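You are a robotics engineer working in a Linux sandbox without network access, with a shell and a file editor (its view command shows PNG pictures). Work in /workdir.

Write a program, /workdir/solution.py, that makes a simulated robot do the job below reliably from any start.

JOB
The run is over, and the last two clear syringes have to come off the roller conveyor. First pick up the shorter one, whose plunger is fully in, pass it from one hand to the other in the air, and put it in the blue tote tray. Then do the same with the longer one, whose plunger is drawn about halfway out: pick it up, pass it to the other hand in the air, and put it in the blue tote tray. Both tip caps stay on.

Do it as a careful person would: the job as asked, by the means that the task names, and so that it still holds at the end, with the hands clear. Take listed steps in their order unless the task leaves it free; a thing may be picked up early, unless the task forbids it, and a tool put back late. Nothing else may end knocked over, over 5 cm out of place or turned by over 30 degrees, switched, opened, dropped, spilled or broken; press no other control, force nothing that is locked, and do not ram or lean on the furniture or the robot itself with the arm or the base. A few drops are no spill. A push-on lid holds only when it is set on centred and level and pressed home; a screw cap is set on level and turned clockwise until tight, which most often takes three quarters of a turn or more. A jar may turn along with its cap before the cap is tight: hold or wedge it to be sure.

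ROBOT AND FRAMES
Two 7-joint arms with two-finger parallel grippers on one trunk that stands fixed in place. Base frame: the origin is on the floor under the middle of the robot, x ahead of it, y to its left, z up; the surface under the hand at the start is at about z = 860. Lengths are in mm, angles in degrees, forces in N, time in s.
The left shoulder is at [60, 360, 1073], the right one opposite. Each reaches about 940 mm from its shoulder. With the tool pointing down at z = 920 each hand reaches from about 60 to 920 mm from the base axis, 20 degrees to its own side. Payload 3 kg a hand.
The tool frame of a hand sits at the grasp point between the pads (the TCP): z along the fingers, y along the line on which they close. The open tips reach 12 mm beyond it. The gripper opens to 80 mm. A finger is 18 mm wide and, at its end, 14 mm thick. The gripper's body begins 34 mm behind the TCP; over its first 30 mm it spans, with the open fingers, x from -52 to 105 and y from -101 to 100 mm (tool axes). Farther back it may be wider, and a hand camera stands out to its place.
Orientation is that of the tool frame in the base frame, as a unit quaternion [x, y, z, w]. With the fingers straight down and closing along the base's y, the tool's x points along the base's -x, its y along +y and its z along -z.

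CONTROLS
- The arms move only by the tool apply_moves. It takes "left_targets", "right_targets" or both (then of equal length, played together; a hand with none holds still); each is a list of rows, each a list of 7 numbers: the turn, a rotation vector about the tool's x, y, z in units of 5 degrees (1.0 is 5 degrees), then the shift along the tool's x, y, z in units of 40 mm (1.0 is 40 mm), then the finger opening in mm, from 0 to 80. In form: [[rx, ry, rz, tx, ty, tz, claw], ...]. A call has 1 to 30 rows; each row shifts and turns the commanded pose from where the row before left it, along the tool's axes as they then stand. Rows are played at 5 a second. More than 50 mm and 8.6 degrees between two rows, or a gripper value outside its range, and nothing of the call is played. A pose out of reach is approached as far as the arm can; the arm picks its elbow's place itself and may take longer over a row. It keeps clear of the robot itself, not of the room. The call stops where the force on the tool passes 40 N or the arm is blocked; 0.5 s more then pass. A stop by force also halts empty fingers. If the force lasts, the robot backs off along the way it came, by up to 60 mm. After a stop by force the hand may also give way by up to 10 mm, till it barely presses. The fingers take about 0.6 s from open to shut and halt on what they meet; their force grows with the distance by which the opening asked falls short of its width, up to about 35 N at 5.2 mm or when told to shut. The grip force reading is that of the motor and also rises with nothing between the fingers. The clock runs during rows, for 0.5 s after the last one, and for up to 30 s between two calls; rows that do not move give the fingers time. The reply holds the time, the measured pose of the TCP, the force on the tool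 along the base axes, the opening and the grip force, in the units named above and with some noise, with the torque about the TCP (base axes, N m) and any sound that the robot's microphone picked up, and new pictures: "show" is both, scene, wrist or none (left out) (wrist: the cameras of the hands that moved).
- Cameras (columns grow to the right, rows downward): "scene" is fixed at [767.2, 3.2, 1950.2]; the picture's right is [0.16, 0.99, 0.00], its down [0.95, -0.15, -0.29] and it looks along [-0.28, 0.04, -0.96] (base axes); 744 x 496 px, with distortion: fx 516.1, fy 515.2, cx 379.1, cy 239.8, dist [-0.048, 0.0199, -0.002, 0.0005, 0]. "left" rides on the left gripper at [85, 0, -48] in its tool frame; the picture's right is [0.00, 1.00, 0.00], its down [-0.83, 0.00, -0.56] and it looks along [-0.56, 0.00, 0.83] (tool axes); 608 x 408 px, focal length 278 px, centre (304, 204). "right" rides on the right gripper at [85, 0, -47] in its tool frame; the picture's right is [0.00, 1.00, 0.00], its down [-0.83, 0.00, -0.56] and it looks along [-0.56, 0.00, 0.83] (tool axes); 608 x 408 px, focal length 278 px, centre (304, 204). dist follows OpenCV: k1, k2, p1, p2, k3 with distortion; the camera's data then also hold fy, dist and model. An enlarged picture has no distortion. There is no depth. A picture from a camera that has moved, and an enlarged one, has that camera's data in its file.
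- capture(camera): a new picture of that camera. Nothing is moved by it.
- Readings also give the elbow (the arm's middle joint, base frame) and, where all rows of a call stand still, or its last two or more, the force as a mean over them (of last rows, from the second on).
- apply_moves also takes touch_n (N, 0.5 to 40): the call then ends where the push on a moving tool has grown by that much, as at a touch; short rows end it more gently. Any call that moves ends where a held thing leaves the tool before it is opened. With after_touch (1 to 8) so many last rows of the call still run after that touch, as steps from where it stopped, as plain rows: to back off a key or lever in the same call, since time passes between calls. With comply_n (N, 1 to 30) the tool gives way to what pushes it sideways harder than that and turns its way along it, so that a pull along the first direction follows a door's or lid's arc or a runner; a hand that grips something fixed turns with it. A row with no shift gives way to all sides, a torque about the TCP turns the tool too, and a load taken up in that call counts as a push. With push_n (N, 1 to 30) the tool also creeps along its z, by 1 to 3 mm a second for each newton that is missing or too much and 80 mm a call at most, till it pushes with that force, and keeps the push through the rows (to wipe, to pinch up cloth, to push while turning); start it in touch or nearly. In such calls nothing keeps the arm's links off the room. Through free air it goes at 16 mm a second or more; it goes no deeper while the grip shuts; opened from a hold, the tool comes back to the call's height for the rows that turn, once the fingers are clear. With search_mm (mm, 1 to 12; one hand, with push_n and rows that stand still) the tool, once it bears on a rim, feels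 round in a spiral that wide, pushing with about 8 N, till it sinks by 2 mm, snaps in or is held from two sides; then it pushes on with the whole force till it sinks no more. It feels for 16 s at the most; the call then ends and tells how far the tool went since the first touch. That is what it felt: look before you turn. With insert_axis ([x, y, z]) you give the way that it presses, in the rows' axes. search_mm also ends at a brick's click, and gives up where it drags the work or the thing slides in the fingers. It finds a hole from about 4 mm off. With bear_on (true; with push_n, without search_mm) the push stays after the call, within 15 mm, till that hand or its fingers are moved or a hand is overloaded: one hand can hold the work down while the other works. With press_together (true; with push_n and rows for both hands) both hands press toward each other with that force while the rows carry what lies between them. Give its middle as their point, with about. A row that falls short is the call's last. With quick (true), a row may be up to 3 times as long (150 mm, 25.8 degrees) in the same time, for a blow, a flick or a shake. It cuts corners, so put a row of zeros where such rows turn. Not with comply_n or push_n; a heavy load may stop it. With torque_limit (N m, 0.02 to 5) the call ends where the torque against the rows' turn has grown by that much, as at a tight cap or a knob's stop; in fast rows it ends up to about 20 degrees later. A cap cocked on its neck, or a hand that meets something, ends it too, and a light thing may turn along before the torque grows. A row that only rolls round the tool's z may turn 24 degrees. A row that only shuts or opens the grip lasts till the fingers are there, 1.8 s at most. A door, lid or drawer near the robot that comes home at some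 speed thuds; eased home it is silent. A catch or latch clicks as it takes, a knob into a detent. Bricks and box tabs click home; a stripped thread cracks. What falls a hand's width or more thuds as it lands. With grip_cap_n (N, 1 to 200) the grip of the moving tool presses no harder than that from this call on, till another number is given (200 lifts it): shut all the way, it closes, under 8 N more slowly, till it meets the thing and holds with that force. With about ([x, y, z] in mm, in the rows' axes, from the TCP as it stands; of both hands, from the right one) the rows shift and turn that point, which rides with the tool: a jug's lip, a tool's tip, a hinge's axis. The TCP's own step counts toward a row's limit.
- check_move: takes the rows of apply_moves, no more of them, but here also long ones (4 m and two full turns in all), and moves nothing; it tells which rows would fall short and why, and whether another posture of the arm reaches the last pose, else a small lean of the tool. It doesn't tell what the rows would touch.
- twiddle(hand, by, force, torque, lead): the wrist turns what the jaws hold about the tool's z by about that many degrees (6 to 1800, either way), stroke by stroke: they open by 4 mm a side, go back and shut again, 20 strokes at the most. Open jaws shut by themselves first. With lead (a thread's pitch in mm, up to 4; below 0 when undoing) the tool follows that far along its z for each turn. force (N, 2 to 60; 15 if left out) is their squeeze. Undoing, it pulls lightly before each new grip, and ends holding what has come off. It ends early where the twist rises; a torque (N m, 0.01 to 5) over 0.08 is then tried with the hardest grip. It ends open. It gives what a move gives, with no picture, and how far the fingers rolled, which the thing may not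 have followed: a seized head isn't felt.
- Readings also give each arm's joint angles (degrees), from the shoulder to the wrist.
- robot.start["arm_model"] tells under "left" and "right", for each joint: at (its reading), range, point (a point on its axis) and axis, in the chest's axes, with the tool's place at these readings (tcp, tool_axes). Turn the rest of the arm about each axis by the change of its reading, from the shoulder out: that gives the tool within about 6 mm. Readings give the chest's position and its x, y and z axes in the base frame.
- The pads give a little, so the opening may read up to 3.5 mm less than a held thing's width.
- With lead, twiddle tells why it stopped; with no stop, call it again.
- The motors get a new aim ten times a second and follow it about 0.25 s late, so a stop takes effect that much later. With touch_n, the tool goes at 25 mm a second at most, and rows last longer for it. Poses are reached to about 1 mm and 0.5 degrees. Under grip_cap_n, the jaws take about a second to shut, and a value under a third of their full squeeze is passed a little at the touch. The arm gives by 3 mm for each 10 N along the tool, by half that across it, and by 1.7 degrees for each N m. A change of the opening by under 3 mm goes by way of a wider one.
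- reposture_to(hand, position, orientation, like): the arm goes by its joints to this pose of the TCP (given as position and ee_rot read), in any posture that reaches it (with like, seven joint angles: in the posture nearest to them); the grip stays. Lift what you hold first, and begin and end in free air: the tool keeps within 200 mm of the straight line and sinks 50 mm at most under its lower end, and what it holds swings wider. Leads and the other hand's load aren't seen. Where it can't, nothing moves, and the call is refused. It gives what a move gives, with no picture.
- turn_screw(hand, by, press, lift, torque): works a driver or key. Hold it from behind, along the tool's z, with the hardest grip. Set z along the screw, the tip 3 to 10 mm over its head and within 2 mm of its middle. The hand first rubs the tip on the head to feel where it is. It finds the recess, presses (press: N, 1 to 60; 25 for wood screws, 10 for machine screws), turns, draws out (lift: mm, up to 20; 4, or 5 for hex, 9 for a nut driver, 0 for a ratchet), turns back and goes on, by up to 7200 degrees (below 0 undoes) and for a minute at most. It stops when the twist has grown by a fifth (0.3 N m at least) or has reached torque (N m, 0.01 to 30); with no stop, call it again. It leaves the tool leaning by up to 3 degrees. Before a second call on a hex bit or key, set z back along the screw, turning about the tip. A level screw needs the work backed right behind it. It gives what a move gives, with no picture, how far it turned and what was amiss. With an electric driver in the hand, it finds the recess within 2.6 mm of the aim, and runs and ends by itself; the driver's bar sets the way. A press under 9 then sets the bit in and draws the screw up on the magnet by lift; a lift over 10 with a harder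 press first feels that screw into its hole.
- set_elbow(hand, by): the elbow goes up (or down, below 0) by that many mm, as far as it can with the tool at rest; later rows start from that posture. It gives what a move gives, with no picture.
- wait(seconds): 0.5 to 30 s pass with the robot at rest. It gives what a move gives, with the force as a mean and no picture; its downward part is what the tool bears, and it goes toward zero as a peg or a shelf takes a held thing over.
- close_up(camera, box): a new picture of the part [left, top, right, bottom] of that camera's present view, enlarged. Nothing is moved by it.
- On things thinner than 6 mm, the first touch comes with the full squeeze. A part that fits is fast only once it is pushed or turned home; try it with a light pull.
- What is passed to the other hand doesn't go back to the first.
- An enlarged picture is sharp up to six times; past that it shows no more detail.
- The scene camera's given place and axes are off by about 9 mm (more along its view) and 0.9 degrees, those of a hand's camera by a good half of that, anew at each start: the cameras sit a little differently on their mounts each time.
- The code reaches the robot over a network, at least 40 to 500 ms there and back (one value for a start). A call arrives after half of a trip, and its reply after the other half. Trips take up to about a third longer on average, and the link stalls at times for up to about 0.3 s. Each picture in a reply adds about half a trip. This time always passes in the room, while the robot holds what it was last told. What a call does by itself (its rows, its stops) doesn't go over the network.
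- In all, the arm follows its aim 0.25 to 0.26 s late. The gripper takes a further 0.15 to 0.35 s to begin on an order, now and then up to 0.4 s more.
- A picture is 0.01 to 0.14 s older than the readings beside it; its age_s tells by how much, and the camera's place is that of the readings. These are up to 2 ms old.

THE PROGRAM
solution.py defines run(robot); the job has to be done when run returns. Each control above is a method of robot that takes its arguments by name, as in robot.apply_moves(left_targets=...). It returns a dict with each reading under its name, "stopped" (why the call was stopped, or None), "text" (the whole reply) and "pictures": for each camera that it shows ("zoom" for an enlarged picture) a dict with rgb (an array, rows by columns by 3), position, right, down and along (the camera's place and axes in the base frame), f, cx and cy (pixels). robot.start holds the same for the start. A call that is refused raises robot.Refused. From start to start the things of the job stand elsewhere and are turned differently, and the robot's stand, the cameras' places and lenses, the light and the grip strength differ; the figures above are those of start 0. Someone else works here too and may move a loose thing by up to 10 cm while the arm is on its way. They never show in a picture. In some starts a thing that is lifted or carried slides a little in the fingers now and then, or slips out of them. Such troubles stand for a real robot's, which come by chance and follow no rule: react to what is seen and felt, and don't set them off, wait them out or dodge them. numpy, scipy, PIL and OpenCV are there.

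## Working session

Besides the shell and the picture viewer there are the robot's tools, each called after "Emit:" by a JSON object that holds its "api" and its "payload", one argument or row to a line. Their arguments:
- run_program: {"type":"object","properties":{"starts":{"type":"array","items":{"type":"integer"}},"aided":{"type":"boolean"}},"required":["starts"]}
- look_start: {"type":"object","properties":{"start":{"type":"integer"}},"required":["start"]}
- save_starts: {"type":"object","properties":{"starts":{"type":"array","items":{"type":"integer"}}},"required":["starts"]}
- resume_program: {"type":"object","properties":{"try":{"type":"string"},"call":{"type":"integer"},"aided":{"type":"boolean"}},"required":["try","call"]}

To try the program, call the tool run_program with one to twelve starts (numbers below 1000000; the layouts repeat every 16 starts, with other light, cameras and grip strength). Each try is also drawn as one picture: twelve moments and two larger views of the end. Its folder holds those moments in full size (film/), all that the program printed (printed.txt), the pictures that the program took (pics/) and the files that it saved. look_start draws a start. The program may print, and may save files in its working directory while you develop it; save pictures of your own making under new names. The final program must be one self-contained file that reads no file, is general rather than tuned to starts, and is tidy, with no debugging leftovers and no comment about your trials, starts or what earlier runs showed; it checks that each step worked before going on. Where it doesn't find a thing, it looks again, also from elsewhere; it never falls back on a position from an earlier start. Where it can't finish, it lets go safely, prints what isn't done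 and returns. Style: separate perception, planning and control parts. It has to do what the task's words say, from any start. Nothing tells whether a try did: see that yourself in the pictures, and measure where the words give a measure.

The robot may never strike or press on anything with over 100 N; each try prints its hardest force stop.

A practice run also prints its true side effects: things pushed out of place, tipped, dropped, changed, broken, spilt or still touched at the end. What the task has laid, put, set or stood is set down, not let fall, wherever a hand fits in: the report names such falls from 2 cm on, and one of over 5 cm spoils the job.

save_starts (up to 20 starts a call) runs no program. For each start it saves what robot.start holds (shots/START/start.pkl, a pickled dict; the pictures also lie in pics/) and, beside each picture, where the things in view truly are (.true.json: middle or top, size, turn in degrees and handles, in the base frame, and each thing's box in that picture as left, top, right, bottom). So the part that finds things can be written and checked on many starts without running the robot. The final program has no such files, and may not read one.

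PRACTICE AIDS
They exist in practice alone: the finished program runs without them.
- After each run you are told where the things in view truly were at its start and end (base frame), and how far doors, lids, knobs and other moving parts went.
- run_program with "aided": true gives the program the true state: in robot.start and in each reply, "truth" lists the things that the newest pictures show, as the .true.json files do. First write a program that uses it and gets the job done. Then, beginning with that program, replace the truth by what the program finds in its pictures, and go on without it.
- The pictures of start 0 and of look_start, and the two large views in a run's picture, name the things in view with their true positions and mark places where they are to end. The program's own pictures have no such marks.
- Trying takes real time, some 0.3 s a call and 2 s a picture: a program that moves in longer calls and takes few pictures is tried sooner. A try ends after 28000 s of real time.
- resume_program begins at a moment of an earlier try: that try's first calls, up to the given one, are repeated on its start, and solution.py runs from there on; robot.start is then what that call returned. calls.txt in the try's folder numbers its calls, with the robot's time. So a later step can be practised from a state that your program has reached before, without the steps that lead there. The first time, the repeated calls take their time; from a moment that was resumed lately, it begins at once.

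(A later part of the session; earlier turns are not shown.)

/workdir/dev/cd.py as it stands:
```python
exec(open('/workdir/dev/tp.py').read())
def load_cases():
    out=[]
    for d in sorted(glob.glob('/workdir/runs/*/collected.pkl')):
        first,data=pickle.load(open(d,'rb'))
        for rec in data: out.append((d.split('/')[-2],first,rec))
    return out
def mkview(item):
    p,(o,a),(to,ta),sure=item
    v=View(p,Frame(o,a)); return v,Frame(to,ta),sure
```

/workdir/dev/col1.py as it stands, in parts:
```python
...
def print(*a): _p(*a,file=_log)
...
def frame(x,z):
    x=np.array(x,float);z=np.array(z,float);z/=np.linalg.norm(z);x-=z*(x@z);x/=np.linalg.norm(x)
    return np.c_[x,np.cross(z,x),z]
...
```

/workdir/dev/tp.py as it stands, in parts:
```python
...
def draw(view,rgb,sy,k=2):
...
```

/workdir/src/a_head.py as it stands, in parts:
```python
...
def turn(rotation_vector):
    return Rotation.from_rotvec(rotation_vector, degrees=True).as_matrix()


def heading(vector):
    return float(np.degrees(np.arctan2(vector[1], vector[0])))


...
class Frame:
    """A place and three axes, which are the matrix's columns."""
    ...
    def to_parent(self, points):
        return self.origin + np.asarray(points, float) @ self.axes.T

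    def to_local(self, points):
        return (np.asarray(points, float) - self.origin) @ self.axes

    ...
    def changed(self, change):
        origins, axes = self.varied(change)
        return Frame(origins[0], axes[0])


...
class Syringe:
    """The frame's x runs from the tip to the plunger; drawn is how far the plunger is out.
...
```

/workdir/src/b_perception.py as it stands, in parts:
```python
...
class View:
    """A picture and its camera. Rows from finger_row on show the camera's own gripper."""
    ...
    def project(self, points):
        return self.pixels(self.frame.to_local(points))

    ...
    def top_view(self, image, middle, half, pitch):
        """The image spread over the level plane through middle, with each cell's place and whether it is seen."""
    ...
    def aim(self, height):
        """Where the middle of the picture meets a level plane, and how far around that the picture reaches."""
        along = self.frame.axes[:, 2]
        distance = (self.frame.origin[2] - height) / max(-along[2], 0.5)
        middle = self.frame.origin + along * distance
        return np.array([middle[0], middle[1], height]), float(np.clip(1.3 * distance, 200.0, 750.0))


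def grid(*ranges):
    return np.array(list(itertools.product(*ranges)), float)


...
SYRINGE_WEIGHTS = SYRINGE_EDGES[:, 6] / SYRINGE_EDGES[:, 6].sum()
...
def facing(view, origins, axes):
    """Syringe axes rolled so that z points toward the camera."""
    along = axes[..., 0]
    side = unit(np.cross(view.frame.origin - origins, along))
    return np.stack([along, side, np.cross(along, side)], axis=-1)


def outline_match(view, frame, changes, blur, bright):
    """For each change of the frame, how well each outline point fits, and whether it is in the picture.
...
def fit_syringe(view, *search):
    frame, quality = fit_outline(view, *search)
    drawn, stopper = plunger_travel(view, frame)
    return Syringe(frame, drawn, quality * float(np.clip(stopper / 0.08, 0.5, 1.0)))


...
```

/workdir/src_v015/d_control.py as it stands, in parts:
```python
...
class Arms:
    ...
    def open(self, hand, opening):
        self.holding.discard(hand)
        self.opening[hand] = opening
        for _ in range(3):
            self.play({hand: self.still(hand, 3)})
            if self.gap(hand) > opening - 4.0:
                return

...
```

View /tmp/m.png

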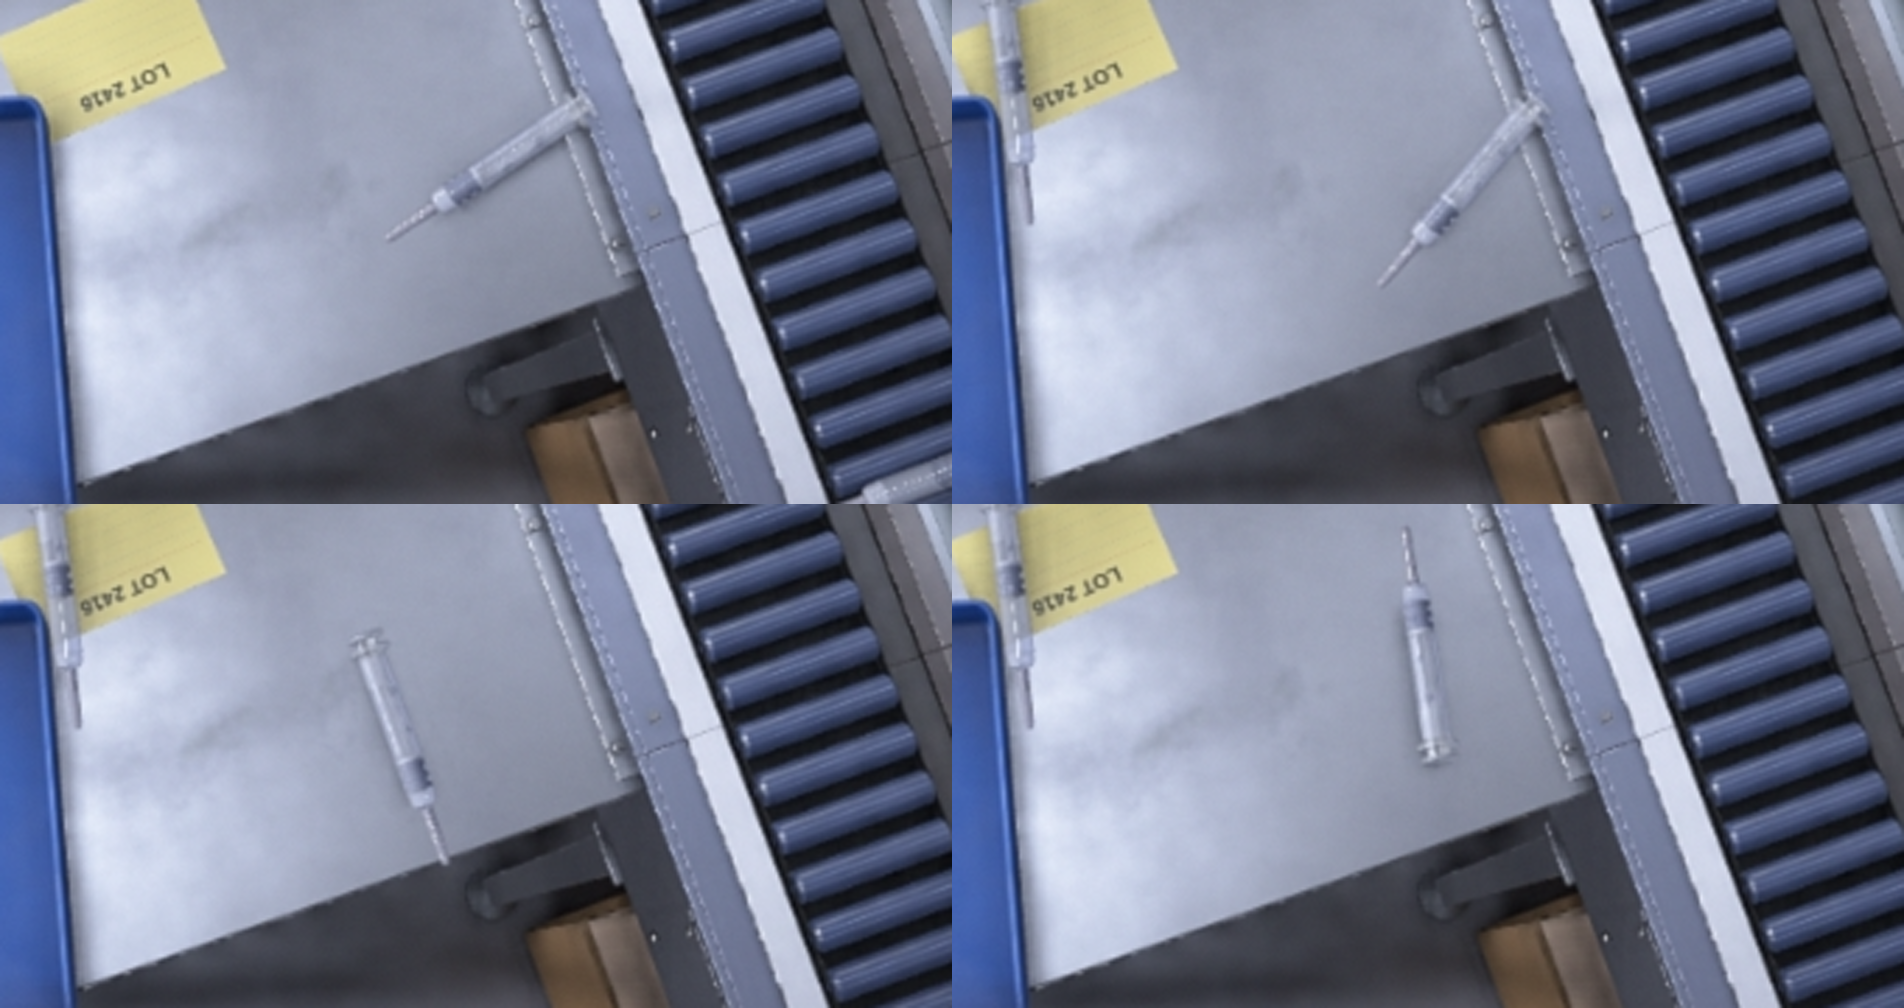

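```bash
cd /workdir; cat > dev/t11.py <<'EOF'
exec(open('/workdir/dev/cd.py').read())
from scipy.ndimage import label
def logrgb(p): return np.log(cv2.GaussianBlur(np.asarray(p['rgb'],np.float32),(0,0),0.8)+20.0)
def find_changes(pb,pa,height,thr=0.07):
    after=View(pa)
    change=logrgb(pa)-logrgb(pb); change-=np.median(change,axis=(0,1))
    middle,half=after.aim(height)
    image,places,seen=after.top_view(np.abs(change).max(axis=2),middle,half,2.0)
    sg,_,_=after.top_view(change.mean(axis=2),middle,half,2.0)
    mask=cv2.morphologyEx(((image>thr)&seen).astype(np.uint8),cv2.MORPH_CLOSE,np.ones((5,5),np.uint8))
    n,labels,stats,_=cv2.connectedComponentsWithStats(mask)
    out=[]
    for k in np.flatnonzero(stats[1:,4]>150)+1:
        P=places[labels==k]
        (x,y),(w,h),a=cv2.minAreaRect(P[:,:2].astype(np.float32))
        if h>w: w,h,a=h,w,a+90
        out.append((np.array([x,y,height]),w,h,a,len(P)*4,sg[labels==k].mean()))
    return out,image
tiles=[]
for d,first,rec in load_cases():
    if 'next' not in rec: continue
    p,(o,a),sure=rec['next'][1]
    t=time.time(); out,image=find_changes(first,p,882.0)
    print(d,rec['i'],'true',o,'%.0f'%(heading(a[:,0])%180),'t%.2f'%(time.time()-t))
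    for c,w,h,an,ar,sg in out:
        e=Frame(o,a).to_local(c)
        print('     ',c,'L%.0f W%.0f a%.0f area%d sg%.2f'%(w,h,an%180,ar,sg),('HIT err %s dyaw %.0f'%(e[:2],(an-heading(a[:,0])+90)%180-90)) if np.linalg.norm(e)<50 else '')
EOF
python dev/t11.py
```

```text
018_start0 0 true [650.  67. 871.] 134 t0.68
      [-164.6 -663.3  882. ] L215 W30 a165 area2100 sg-0.12 
      [  55.3 -652.1  882. ] L141 W50 a139 area1460 sg0.03 
      [ 184.4 -635.3  882. ] L133 W41 a72 area3228 sg-0.05 
      [ 273.  -663.1  882. ] L70 W21 a69 area660 sg0.10 
      [-135.5 -622.8  882. ] L162 W14 a174 area1072 sg0.08 
      [ 738.6 -261.2  882. ] L157 W45 a134 area4772 sg-0.38 
      [648.6  81.9 882. ] L147 W24 a133 area2468 sg-0.13 HIT err [11.7 -9.3] dyaw -1
      [248.4 318.7 882. ] L56 W22 a90 area896 sg-0.08 
      [-13.2 712.2 882. ] L137 W25 a152 area760 sg-0.10 
      [ 85.  773.8 882. ] L54 W45 a108 area632 sg0.03 
018_start0 1 true [662.  47. 871.] 1 t0.52
      [  68.4 -663.3  882. ] L82 W68 a0 area1468 sg0.09 
      [ 194.4 -629.7  882. ] L150 W49 a61 area3192 sg-0.06 
      [-203.7 -653.1  882. ] L71 W30 a166 area896 sg-0.07 
      [ 732.9 -265.9  882. ] L157 W47 a141 area4760 sg-0.38 
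      [657.4  56.7 882. ] L148 W24 a0 area2408 sg-0.14 HIT err [ 4.5 -9.8] dyaw -1
      [248.4 212.7 882. ] L52 W18 a90 area712 sg-0.07 
      [248.4 319.7 882. ] L58 W22 a90 area924 sg-0.08 
018_start1 0 true [467. -19. 871.] 30 t0.52
      [ 408.  -674.9  882. ] L148 W141 a124 area3176 sg0.04 
      [ 653.4 -363.6  882. ] L161 W63 a119 area5356 sg-0.34 
      [440.7 -32.9 882. ] L155 W25 a30 area2396 sg-0.17 HIT err [29.8 -1.1] dyaw 0
018_start1 1 true [438.   4. 871.] 80 t0.58
      [ 302.9 -739.1  882. ] L134 W11 a141 area660 sg0.15 
      [ 652.6 -364.1  882. ] L161 W62 a119 area5360 sg-0.34 
      [416.  -12.6 882. ] L154 W27 a78 area2972 sg-0.19 HIT err [ 20.2 -18.8] dyaw -2
018_start1 2 true [ 613. -145.  878.] 160 t0.68
      [ 301.6 -739.4  882. ] L132 W11 a140 area724 sg-0.16 
      [ 309.2 -627.7  882. ] L204 W80 a2 area2692 sg0.03 
      [ 653.4 -363.9  882. ] L161 W65 a118 area5424 sg-0.34 
      [ 590.4 -154.7  882. ] L152 W38 a146 area3108 sg-0.04 HIT err [17.9 16.8] dyaw -14
      [427.   72.2 882. ] L174 W12 a31 area944 sg0.01 
      [328.9 235.8 882. ] L187 W22 a28 area1660 sg-0.04 
018_start1 3 true [ 606. -160.  878.] 175 t0.58
      [ 301.5 -737.6  882. ] L138 W13 a141 area904 sg0.25 
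      [ 422.4 -646.3  882. ] L191 W88 a125 area3836 sg0.04 
      [ 306.  -649.2  882. ] L168 W15 a171 area912 sg-0.14 
      [ 541.4 -499.2  882. ] L198 W72 a130 area7528 sg-0.30 
      [ 653.4 -364.   882. ] L161 W66 a117 area5408 sg-0.34 
      [ 583.4 -181.4  882. ] L146 W44 a167 area2936 sg0.01 HIT err [20.7 23.3] dyaw -8
      [502.7  83.9 882. ] L266 W87 a29 area8644 sg-0.09 
      [347.5 243.9 882. ] L147 W21 a30 area1356 sg-0.04 
018_start1 6 true [ 549. -109.  871.] 47 t0.57
      [ 302.3 -739.8  882. ] L134 W12 a141 area752 sg-0.17 
      [ 421.  -611.6  882. ] L114 W45 a124 area736 sg-0.18 
      [ 309.9 -626.4  882. ] L208 W78 a0 area3300 sg0.03 
      [ 539.9 -501.4  882. ] L198 W68 a135 area7500 sg-0.30 
      [ 652.7 -363.7  882. ] L160 W64 a118 area5428 sg-0.34 
      [ 522.4 -123.9  882. ] L156 W27 a45 area3072 sg-0.02 HIT err [29.  -9.3] dyaw -2
      [491.8  78.8 882. ] L290 W86 a29 area8732 sg-0.09 
      [347.6 243.7 882. ] L147 W21 a30 area1416 sg-0.04 
018_start1 7 true [ 575. -114.  871.] 113 t0.69
      [ 450.5 -651.3  882. ] L151 W43 a94 area1088 sg0.11 
      [ 324.1 -625.9  882. ] L197 W69 a171 area1700 sg0.09 
      [ 375.8 -591.   882. ] L84 W31 a23 area656 sg-0.13 
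      [ 541.7 -499.   882. ] L198 W72 a131 area7480 sg-0.31 
      [ 652.7 -364.3  882. ] L161 W64 a118 area5452 sg-0.34 
      [ 555.6 -133.3  882. ] L117 W29 a111 area2796 sg-0.08 HIT err [-10.2  25.3] dyaw -2
      [491.   78.4 882. ] L291 W86 a29 area8752 sg-0.09 
      [347.9 243.3 882. ] L147 W21 a30 area1196 sg-0.05 
018_start1 8 true [ 601. -161.  871.] 48 t0.62
      [ 302.  -740.2  882. ] L134 W13 a141 area920 sg-0.27 
      [ 407.  -659.4  882. ] L180 W93 a111 area3540 sg-0.02 
      [ 308.4 -700.3  882. ] L163 W10 a152 area624 sg0.10 
      [ 302.  -650.2  882. ] L161 W13 a169 area1044 sg0.20 
      [ 541.1 -499.7  882. ] L198 W70 a131 area7476 sg-0.31 
      [ 652.7 -364.3  882. ] L161 W64 a118 area5380 sg-0.34 
      [ 583.4 -163.9  882. ] L154 W28 a45 area2984 sg0.02 HIT err [-13.9  11.1] dyaw -3
      [491.2  79.2 882. ] L290 W87 a29 area8808 sg-0.09 
      [330.4 235.  882. ] L185 W21 a29 area1304 sg-0.05 
018_start1 9 true [ 614. -128.  871.] 35 t0.54
      [ 301.7 -737.4  882. ] L138 W12 a141 area828 sg0.20 
      [ 426.1 -651.   882. ] L175 W68 a108 area1572 sg0.08 
      [ 338.4 -626.5  882. ] L212 W90 a159 area1804 sg-0.09 
      [ 541.2 -499.5  882. ] L198 W70 a131 area7500 sg-0.30 
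      [ 653.1 -364.5  882. ] L162 W64 a118 area5344 sg-0.34 
      [ 597.5 -132.7  882. ] L154 W28 a34 area2800 sg-0.02 HIT err [-16.2   5.6] dyaw -1
      [491.9  78.6 882. ] L290 W86 a29 area8740 sg-0.09 
      [331.1 233.9 882. ] L185 W21 a30 area1436 sg-0.05 
018_start1 10 true [535. -28. 871.] 147 t0.54
      [ 301.3 -739.8  882. ] L132 W12 a140 area892 sg-0.25 
      [ 324.1 -711.2  882. ] L195 W51 a164 area1176 sg0.02 
      [ 318.5 -624.6  882. ] L222 W94 a5 area3920 sg0.02 
      [ 541.  -499.5  882. ] L198 W72 a130 area7592 sg-0.30 
      [ 653.4 -363.9  882. ] L161 W65 a118 area5356 sg-0.34 
      [518.3 -43.6 882. ] L153 W29 a143 area3012 sg-0.14 HIT err [ -5.5 -22.1] dyaw -4
      [492.   78.5 882. ] L290 W86 a29 area8712 sg-0.09 
      [360.3 250.6 882. ] L118 W21 a30 area1268 sg-0.04 
018_start10 0 true [585.   3. 871.] 173 t0.54
      [ 681.7 -322.4  882. ] L159 W49 a140 area4728 sg-0.32 
      [567.4  -0.1 882. ] L154 W29 a174 area3400 sg-0.19 HIT err [17.1  5.2] dyaw 1
018_start10 1 true [603. -33. 871.] 46 t0.54
      [ 681.6 -322.5  882. ] L159 W49 a140 area4740 sg-0.32 
      [586.6 -39.6 882. ] L155 W29 a49 area3300 sg-0.21 HIT err [16.1 -7.2] dyaw 3
018_start10 2 true [595.  40. 871.] 150 t0.52
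      [ 681.  -322.8  882. ] L158 W49 a140 area4756 sg-0.32 
      [578.1  39.3 882. ] L154 W29 a156 area3308 sg-0.22 HIT err [14.3  9. ] dyaw 6
018_start10 3 true [599.  48. 871.] 166 t0.58
      [ 579.8 -448.6  882. ] L195 W45 a141 area5472 sg-0.38 
      [ 681.3 -322.   882. ] L158 W48 a139 area4732 sg-0.32 
      [ 421.1 -212.5  882. ] L104 W33 a72 area2604 sg0.01 
      [584.3  49.  882. ] L159 W34 a156 area3664 sg-0.22 HIT err [-14.5  -2.6] dyaw -10
018_start10 4 true [565.  63. 871.] 34 t0.66
      [ 579.7 -448.7  882. ] L195 W45 a141 area5520 sg-0.37 
      [ 681.3 -322.3  882. ] L158 W49 a140 area4744 sg-0.32 
      [ 419.6 -211.9  882. ] L104 W32 a68 area2604 sg0.02 
      [551.4  57.  882. ] L156 W29 a27 area3228 sg-0.24 HIT err [-14.7   2.6] dyaw -7
018_start10 5 true [ 668. -118.  880.] 104 t0.79
      [ 580.  -448.4  882. ] L195 W44 a141 area5472 sg-0.38 
      [ 681.8 -322.2  882. ] L159 W48 a139 area4736 sg-0.32 
      [ 419.8 -212.   882. ] L105 W32 a67 area2596 sg0.02 
      [ 647.  -117.9  882. ] L155 W45 a107 area4596 sg-0.18 HIT err [ -5.2 -20.3] dyaw 3
018_start10 6 true [ 713. -130.  887.] 106 t0.52
      [ 579.7 -448.5  882. ] L195 W45 a141 area5452 sg-0.38 
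      [ 681.  -322.8  882. ] L158 W49 a140 area4716 sg-0.32 
      [ 420.3 -212.2  882. ] L104 W33 a68 area2584 sg0.02 
      [ 711.  -141.7  882. ] L164 W50 a123 area4788 sg-0.15 HIT err [10.7 -5.2] dyaw 17
018_start10 7 true [463.  23. 871.] 82 t0.60
      [ 579.7 -448.7  882. ] L195 W45 a141 area5448 sg-0.38 
      [ 681.4 -321.9  882. ] L158 W48 a139 area4700 sg-0.32 
      [ 419.6 -212.2  882. ] L104 W32 a66 area2576 sg0.02 
      [451.2  15.8 882. ] L155 W28 a92 area3000 sg-0.26 HIT err [  8.8 -10.6] dyaw 10
018_start10 8 true [557.  42. 871.] 8 t0.54
      [ 580.  -448.4  882. ] L195 W44 a141 area5444 sg-0.38 
      [ 681.  -322.8  882. ] L158 W49 a140 area4788 sg-0.32 
      [ 419.9 -212.1  882. ] L104 W32 a67 area2604 sg0.02 
      [540.8  39.8 882. ] L155 W28 a13 area3240 sg-0.23 HIT err [16.4 -0.1] dyaw 5
      [470.5 129.7 882. ] L246 W23 a45 area2204 sg0.09 
      [346.5 272.8 882. ] L276 W26 a47 area5544 sg-0.03 
018_start10 9 true [648. -24. 871.] 121 t0.56
      [ 580.  -448.4  882. ] L195 W44 a141 area5404 sg-0.38 
      [ 681.4 -322.1  882. ] L158 W49 a140 area4760 sg-0.32 
      [ 420.9 -212.1  882. ] L104 W34 a72 area2616 sg0.01 
      [630.7 -22.6 882. ] L154 W30 a127 area3476 sg-0.21 HIT err [10.1 14.1] dyaw 6
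      [470.5 129.7 882. ] L246 W23 a45 area2224 sg0.09 
      [346.6 272.7 882. ] L276 W26 a46 area5480 sg-0.03 
018_start10 10 true [ 713. -171.  891.] 25 t0.53
      [ 579.6 -448.9  882. ] L195 W46 a141 area5428 sg-0.38 
      [ 681.4 -321.9  882. ] L158 W48 a139 area4748 sg-0.32 
      [ 420.1 -212.1  882. ] L105 W33 a67 area2636 sg0.01 
      [ 706.6 -186.   882. ] L161 W57 a37 area5760 sg-0.17 HIT err [12.1 10.9] dyaw 12
      [470.4 129.6 882. ] L246 W25 a44 area2216 sg0.09 
      [346.6 272.7 882. ] L276 W26 a46 area5456 sg-0.03 
```

```bash
cd /workdir; python - <<'EOF'
exec(open('/workdir/dev/cd.py').read())
tiles=[]
for d,first,rec in load_cases():
    if (d,rec['i']) in [('018_start0',1),('018_start1',6),('018_start1',8),('018_start10',1),('018_start10',6),('018_start10',7)]:
        for k in ('hover','near'):
            v,f,sure=mkview(rec[k]); im=draw(v,rec[k][0]['rgb'],[Syringe(f,0.,0.)],k=2)
            c=int(v.project(f.origin)[0]*2); c=min(max(c,160),1216-160)
            tiles.append(im[:700,c-160:c+160])
Image.fromarray(np.vstack([np.hstack(tiles[0::2]),np.hstack(tiles[1::2])])).save('/tmp/m.png')
EOF
```

```text
(no output)
```

View /tmp/m.png

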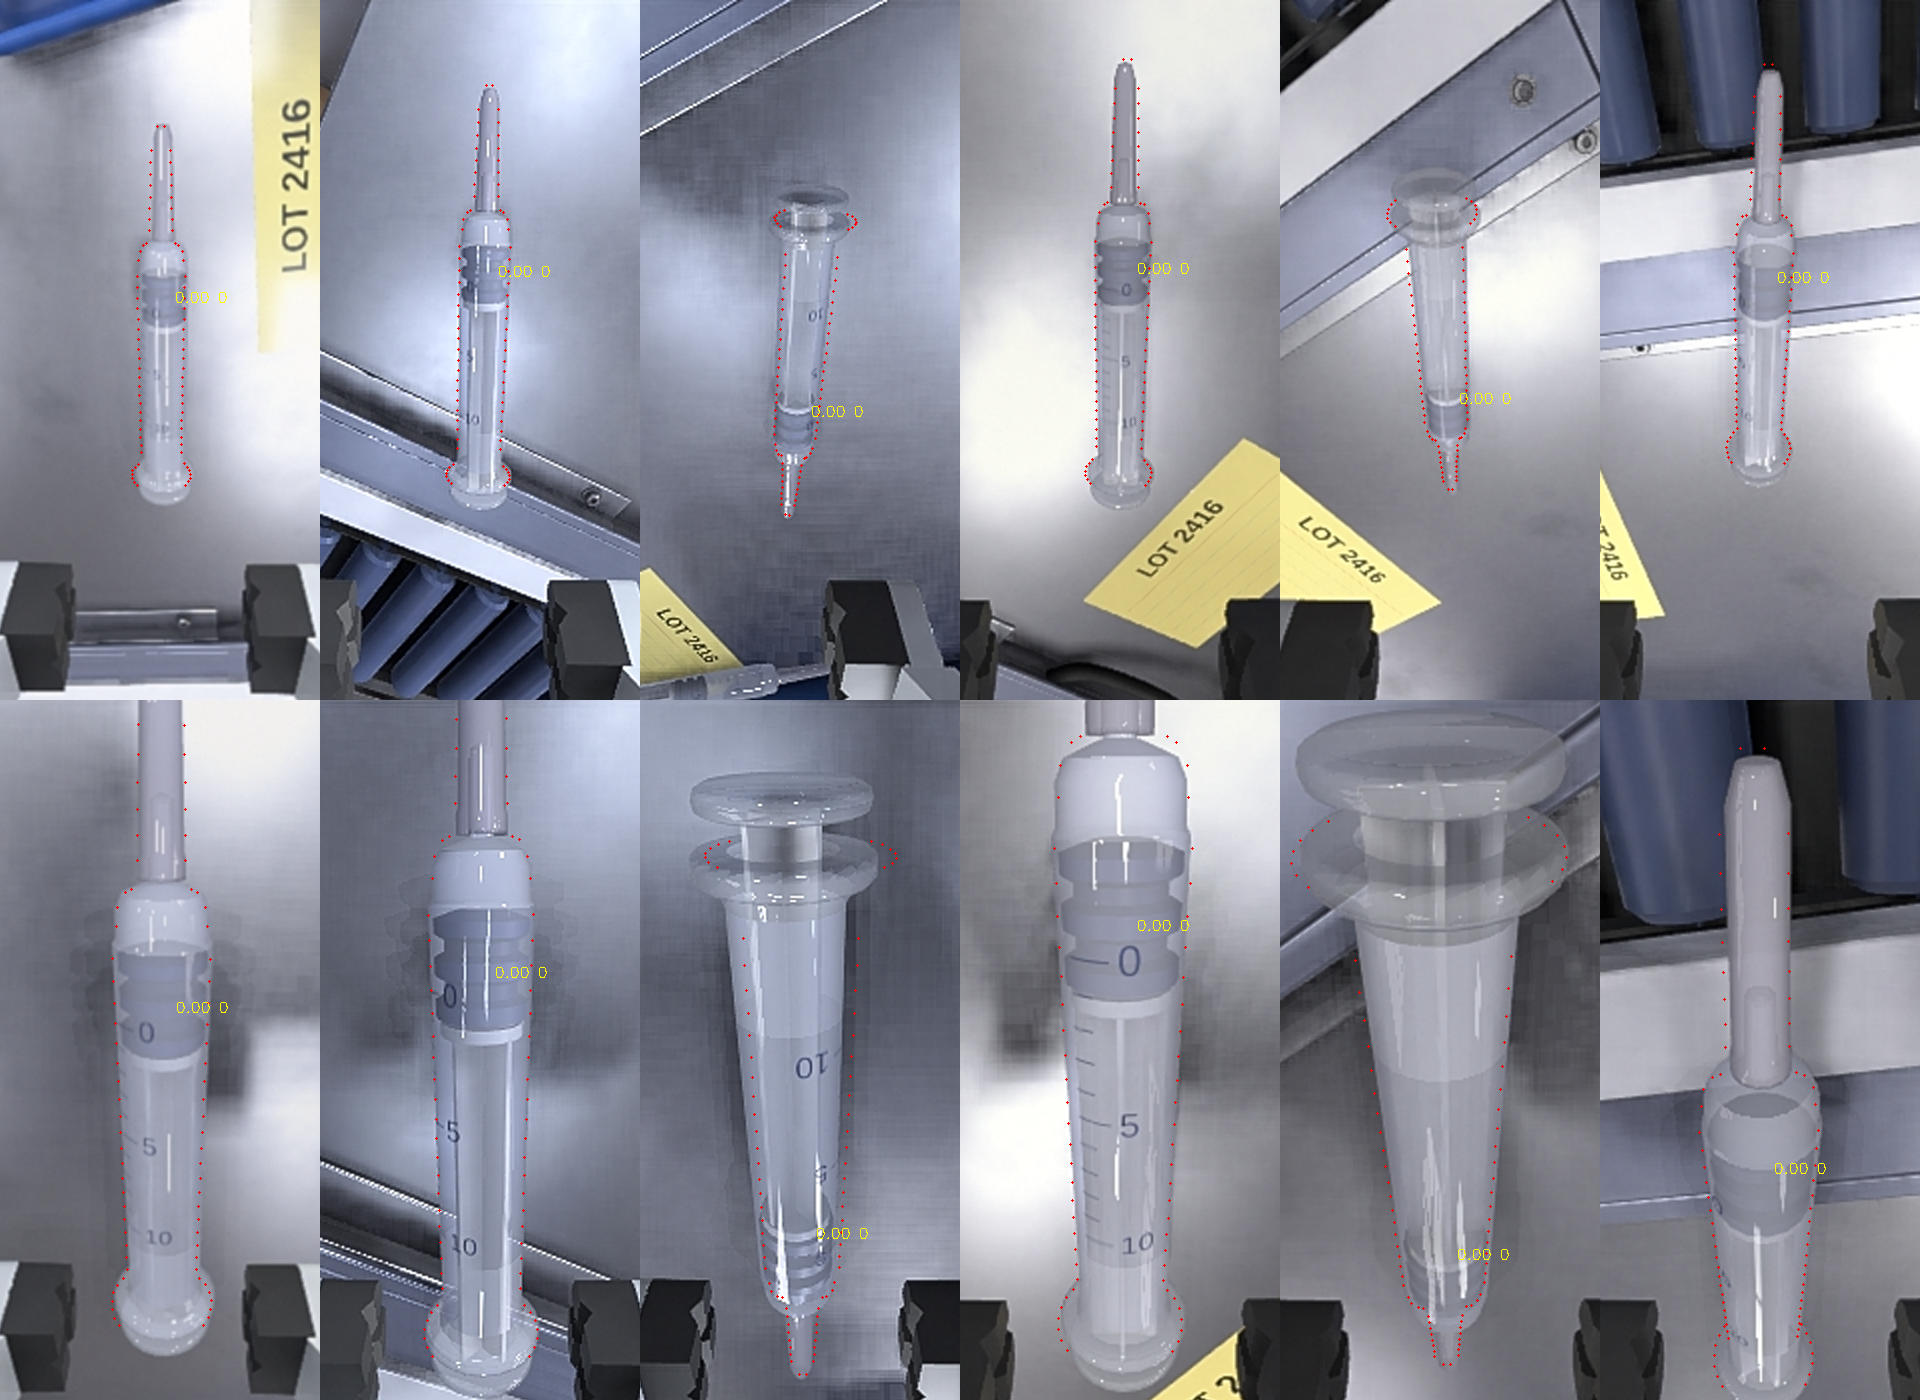

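```bash
cd /workdir; nproc; cat > dev/t12.py <<'EOF'
import os; os.environ['OMP_NUM_THREADS']='1'; os.environ['OPENBLAS_NUM_THREADS']='1'
exec(open('/workdir/dev/cd.py').read())
cv2.setNumThreads(1)
from multiprocessing import Pool
if len(sys.argv)>1: exec(open(sys.argv[1]).read())
C=[c for c in load_cases() if 'hover' in c[2]]
def one(a):
    ci,k=a; d,first,rec=C[ci]; rng=np.random.default_rng(ci*10+k)
    v,f,sure=mkview(rec['hover'])
    lev=Frame(np.array([*f.origin[:2],882.]),turn([0,0,heading(f.axes[:,0])]))
    neg=k>=3
    e=[rng.uniform(-22,22),rng.uniform(-26,26),0,0,0,rng.uniform(-14,14)+180*rng.integers(2)]
    if neg: e[1]=(-1)**k*rng.uniform(75,100)
    t=time.time(); s=search_stray(v,Syringe(lev.changed(e),0.,0.,True)); t=time.time()-t
    err=f.to_local(s.frame.origin); ang=(heading(s.frame.axes[:,0])-heading(f.axes[:,0])+180)%360-180
    sl=np.degrees(np.arcsin(s.frame.axes[2,0])-np.arcsin(f.axes[2,0]))
    o=f'{d[4:]:8s}{rec["i"]:3d} {"NEG" if neg else "pos"} q{s.quality:.2f} d{s.drawn:2.0f} e{err} a{ang:.0f} s{sl:.0f} t{t:.1f}'
    ok=np.hypot(*err[:2])<8 and abs(ang)<5; q2=ok2=None
    if not neg and 'near' in rec and ok:
        v2,f2,_=mkview(rec['near']); s2=refit_lying(v2,s); e2=f2.to_local(s2.frame.origin); a2=(heading(s2.frame.axes[:,0])-heading(f.axes[:,0])+180)%360-180
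        o+=f' | near q{s2.quality:.2f} d{s2.drawn:2.0f} e{e2} a{a2:.0f}'; q2=s2.quality; ok2=abs(e2[1])<3 and abs(e2[0])<6 and abs(e2[2])<6 and abs(a2)<3
    return neg,ok,s.quality,q2,ok2,o
with Pool(os.cpu_count()) as p: R=p.map(one,[(ci,k) for ci in range(len(C)) for k in range(5)])
open('/tmp/t12.txt','w').write('\n'.join(r[-1] for r in R))
pos=[r for r in R if not r[0]]; neg=[r for r in R if r[0] and not r[1]]
print('pos ok',sum(r[1] for r in pos),'/',len(pos)); pc=lambda x:np.percentile(x,[0,5,15,50,85,95,100]).round(2).tolist()
print('q good',pc([r[2] for r in pos if r[1]])); print('q wrong',[round(r[2],2) for r in pos if not r[1]]); print('q neg',pc([r[2] for r in neg]))
print('near q',pc([r[3] for r in pos if r[3] is not None]),'ok',sum(bool(r[4]) for r in pos),'/',sum(r[4] is not None for r in pos))
EOF
cat > /tmp/v1.py <<'EOF'
def search_stray(view, hint):
    level = Frame(hint.frame.origin, turn([0, 0, heading(hint.frame.axes[:, 0])]))
    trials = grid(np.arange(-28, 29, 7), np.arange(-34, 35, 2), [0], [0], [0], np.add.outer([0,180],np.arange(-18,19,3)).ravel())
    fits=[]
    for bright in (True,False):
        sc=outline_match(view,level,trials,2.0,bright)[0]@SYRINGE_WEIGHTS
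        for _ in range(6):
            b=trials[np.argmax(sc)]; sc[np.all(np.abs(trials-b)<[15,7,1,1,1,7],axis=1)]=-1
            t2=grid(np.arange(-8, 9, 4), [-2,0,2], [-10, 0, 10], [0], [-12,-4,4,12], [-2, 0, 2])
            fits.append(fit_syringe(view, level.changed(b), t2, (1.5, 1, 2, 0, 2, 1), np.array([30, 20, 15, 1, 12, 12]), bright))
    return replace(max(fits, key=lambda fit: fit.quality), stray=True)
def refit_lying(view, syringe):
    trials = grid(np.arange(-12, 13, 3), np.arange(-6, 7, 1.5), [-8, -4, 0, 4, 8], [0], [-5,0,5], [-3, 0, 3])
    return max((fit_syringe(view, syringe.frame, trials, (1, 0.7, 1.5, 0, 1, 0.8), np.array([20, 12, 8, 1, 8, 8]),b) for b in (True,False)),key=lambda f:f.quality)
EOF
time python dev/t12.py /tmp/v1.py; awk 'NR%5==1||NR%5==4' /tmp/t12.txt
```

```text
2
pos ok 66 / 78
q good [0.11, 0.13, 0.16, 0.42, 0.9, 0.91, 0.93]
q wrong [0.22, 0.18, 0.19, 0.24, 0.21, 0.21, 0.18, 0.2, 0.22, 0.22, 0.22, 0.51]
q neg [0.01, 0.01, 0.02, 0.05, 0.26, 0.41, 0.54]
near q [0.07, 0.11, 0.16, 0.42, 0.93, 0.94, 0.95] ok 49 / 61
start0    0 pos q0.89 d 0 e[-0.2  1.  -0. ] a0 s-1 t2.9 | near q0.93 d 0 e[ 0.2  0.2 -2.3] a0
start0    0 NEG q0.26 d33 e[ -7.6 -96.2  -6.6] a-176 s-6 t2.8
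start0    1 pos q0.13 d 0 e[-1.7  1.8  2.8] a1 s-3 t1.8 | near q0.27 d 0 e[-1.1  0.5  1.2] a0
start0    1 NEG q0.01 d53 e[  32.2 -111.    20.1] a-149 s1 t2.5
start0    2 pos q0.15 d 0 e[-1.3  0.4  3.8] a0 s-2 t2.4 | near q0.22 d 0 e[ 0.7 -0.   0.5] a1
start0    2 NEG q0.05 d37 e[  45.7 -112.5   23.9] a-174 s14 t2.7
start1    0 pos q0.91 d 0 e[1.  0.2 0.5] a-1 s-2 t2.8 | near q0.95 d 1 e[ 0.7 -0.5 -0.9] a-0
start1    0 NEG q0.17 d55 e[  -7.7 -109.4   -6.9] a-177 s-6 t3.1
start1    1 pos q0.47 d 0 e[ 1.1 -0.5  2.2] a-1 s-1 t2.6 | near q0.11 d32 e[12.4  0.2 -8.1] a2
start1    1 NEG q0.02 d29 e[ 52.6 -64.   20.1] a163 s-15 t2.1
start1    2 pos q0.63 d 0 e[-2.4 -0.5  5.9] a-0 s-3 t2.8 | near q0.63 d 0 e[ 2.4 -0.9  1. ] a-0
start1    2 NEG q0.03 d 5 e[  14.5 -104.1    6.1] a157 s-0 t2.6
start1    3 pos q0.87 d35 e[ 4.2 -0.8 -9.8] a1 s3 t2.4 | near q0.93 d35 e[ 0.4 -0.4 -1.4] a0
start1    3 NEG q0.16 d49 e[ -31.5 -114.1  -14. ] a-179 s-2 t3.2
start1    4 pos q0.27 d 0 e[ 1.4  0.6 -0.3] a1 s-3 t2.5
start1    4 NEG q0.27 d39 e[ 19.6 -98.9 -18.6] a151 s-26 t2.4
start1    5 pos q0.18 d23 e[26.1  0.8  2.6] a180 s-19 t2.3
start1    5 NEG q0.09 d34 e[   2.8 -104.9   -0.5] a-155 s-10 t2.4
start1    6 pos q0.19 d 0 e[ 15.8 -17.    8.5] a-178 s4 t2.3
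start1    6 NEG q0.16 d55 e[ 39.2 -79.6  -2.1] a169 s-14 t2.4
start1    7 pos q0.21 d13 e[20.  -2.2 -0.2] a-178 s-18 t2.5
start1    7 NEG q0.15 d45 e[ -38.  -115.    14.5] a-4 s-5 t2.1
start1    8 pos q0.23 d 0 e[-3.9  1.4  3.4] a2 s4 t2.3 | near q0.09 d43 e[-0.2  1.7 -0.3] a1
start1    8 NEG q0.06 d15 e[   9.3 -102.1   17.3] a-169 s4 t1.9
start1    9 pos q0.16 d 0 e[-4.9  0.1 -2.8] a1 s-1 t2.0 | near q0.41 d 1 e[-3.1  0.9 -0.5] a1
start1    9 NEG q0.05 d42 e[ 40.5 -85.   11.4] a-174 s-9 t2.9
start1   10 pos q0.11 d36 e[ 5.9 -0.5 -1.8] a-0 s-7 t2.3 | near q0.39 d 0 e[-3.   0.4 -1.5] a0
start1   10 NEG q0.02 d55 e[  -5.1 -108.5    9.7] a15 s-8 t2.5
start10   0 pos q0.86 d 0 e[ 4.   1.1 -7.2] a1 s3 t2.2 | near q0.94 d 0 e[ 2.  -0.1 -0.5] a1
start10   0 NEG q0.34 d52 e[  -4.3 -124.    -5.1] a178 s-3 t2.6
start10   1 pos q0.79 d 0 e[0.4 0.4 1.7] a1 s-2 t2.0 | near q0.57 d 0 e[ 1.3  0.1 -1.9] a0
start10   1 NEG q0.03 d55 e[ 61.  -63.5  22.3] a159 s-6 t2.3
start10   2 pos q0.36 d 0 e[1.9 0.8 1.7] a0 s-2 t2.9 | near q0.48 d 0 e[2.2 0.3 0.5] a0
start10   2 NEG q0.05 d 0 e[ -15.7 -116.6   11.7] a-4 s-8 t2.5
start10   3 pos q0.93 d32 e[ 2.7 -0.3 -0.2] a-0 s-2 t1.5 | near q0.85 d33 e[ 1.4 -0.4  0.5] a-0
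start10   3 NEG q0.34 d46 e[ -7.1 -59.3  -2.2] a180 s-1 t3.1
start10   4 pos q0.82 d 0 e[ 1.4 -0.2  2.2] a-0 s-3 t2.8 | near q0.64 d 3 e[ 0.1 -0.4 -0.8] a0
start10   4 NEG q0.01 d54 e[   1.3 -120.6   10.2] a-168 s1 t1.7
start10   5 pos q0.42 d 0 e[ 1.8 -1.6  8.2] a-1 s3 t2.8 | near q0.13 d 0 e[7.6 0.2 0.2] a1
start10   5 NEG q0.05 d43 e[ 10.  -79.3  10.5] a-166 s-9 t2.9
start10   6 pos q0.25 d33 e[ 1.  -0.8  0.8] a-1 s3 t2.2 | near q0.07 d 0 e[ 7.8 -1.2 -4.9] a2
start10   6 NEG q0.04 d55 e[  15.8 -117.   -20.1] a-14 s-11 t3.3
start10   7 pos q0.52 d 3 e[ 0.8  0.6 -0.3] a0 s0 t2.3 | near q0.15 d 9 e[ 1.   0.3 -1.1] a0
start10   7 NEG q0.17 d41 e[   6.9 -107.4  -10.7] a10 s20 t2.7
start10   8 pos q0.35 d 0 e[2.3 0.9 4.2] a-1 s-5 t2.6 | near q0.42 d 0 e[ 2.5 -0.1 -0.1] a-0
start10   8 NEG q0.01 d45 e[ 21.4 -52.    6.3] a-170 s-3 t2.2
start10   9 pos q0.14 d 0 e[ 0.2 -1.7  7.7] a-0 s-0 t2.5 | near q0.75 d 0 e[1.2 0.3 0.7] a1
start10   9 NEG q0.01 d55 e[ -44.6 -103.9   15.5] a1 s-3 t2.5
start10  10 pos q0.15 d 0 e[1.2 0.2 4.2] a-0 s-4 t2.8 | near q0.55 d 0 e[ 2.3 -1.2 -0.5] a-0
start10  10 NEG q0.04 d37 e[  36.2 -113.3   18.9] a176 s10 t2.8
start14   0 pos q0.91 d 0 e[ 0.8 -0.1 -3.2] a-1 s0 t2.5 | near q0.95 d 1 e[ 0.1 -0.9 -0.7] a-1
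start14   0 NEG q0.40 d 1 e[-20.1 -92.7  -8.1] a-3 s-5 t2.9
real	3m9.006s
user	5m58.288s
sys	0m8.835s
```

```bash
cd /workdir; cat > dev/t13.py <<'EOF'
exec(open('/workdir/dev/cd.py').read())
import matplotlib; 
EOF
python -c "import matplotlib" ; python - <<'EOF'
exec(open('/workdir/dev/cd.py').read())
rows=[]
for d,first,rec in load_cases():
    for k in ('hover','near'):
        if k not in rec: continue
        v,f,sure=mkview(rec[k])
        b=Frame(f.origin,facing(v,f.origin,f.axes))
        X,Y=np.meshgrid(np.arange(-95,105,.33),np.arange(-16,16,.33))
        px=v.project(b.to_parent(np.dstack([X,Y,X*0]))).astype(np.float32)
        im=cv2.remap(rec[k][0]['rgb'],px,None,cv2.INTER_LINEAR)
        rows.append((k,im))
H=[r[1] for r in rows if r[0]=='hover'][:24]; N=[r[1] for r in rows if r[0]=='near'][:12]
Image.fromarray(np.hstack([np.vstack(H[:12]),np.vstack(H[12:]),np.vstack(N)])).save('/tmp/m.png')
EOF
```

```text
Traceback (most recent call last):
  File "<string>", line 1, in <module>
    import matplotlib
ModuleNotFoundError: No module named 'matplotlib'
```

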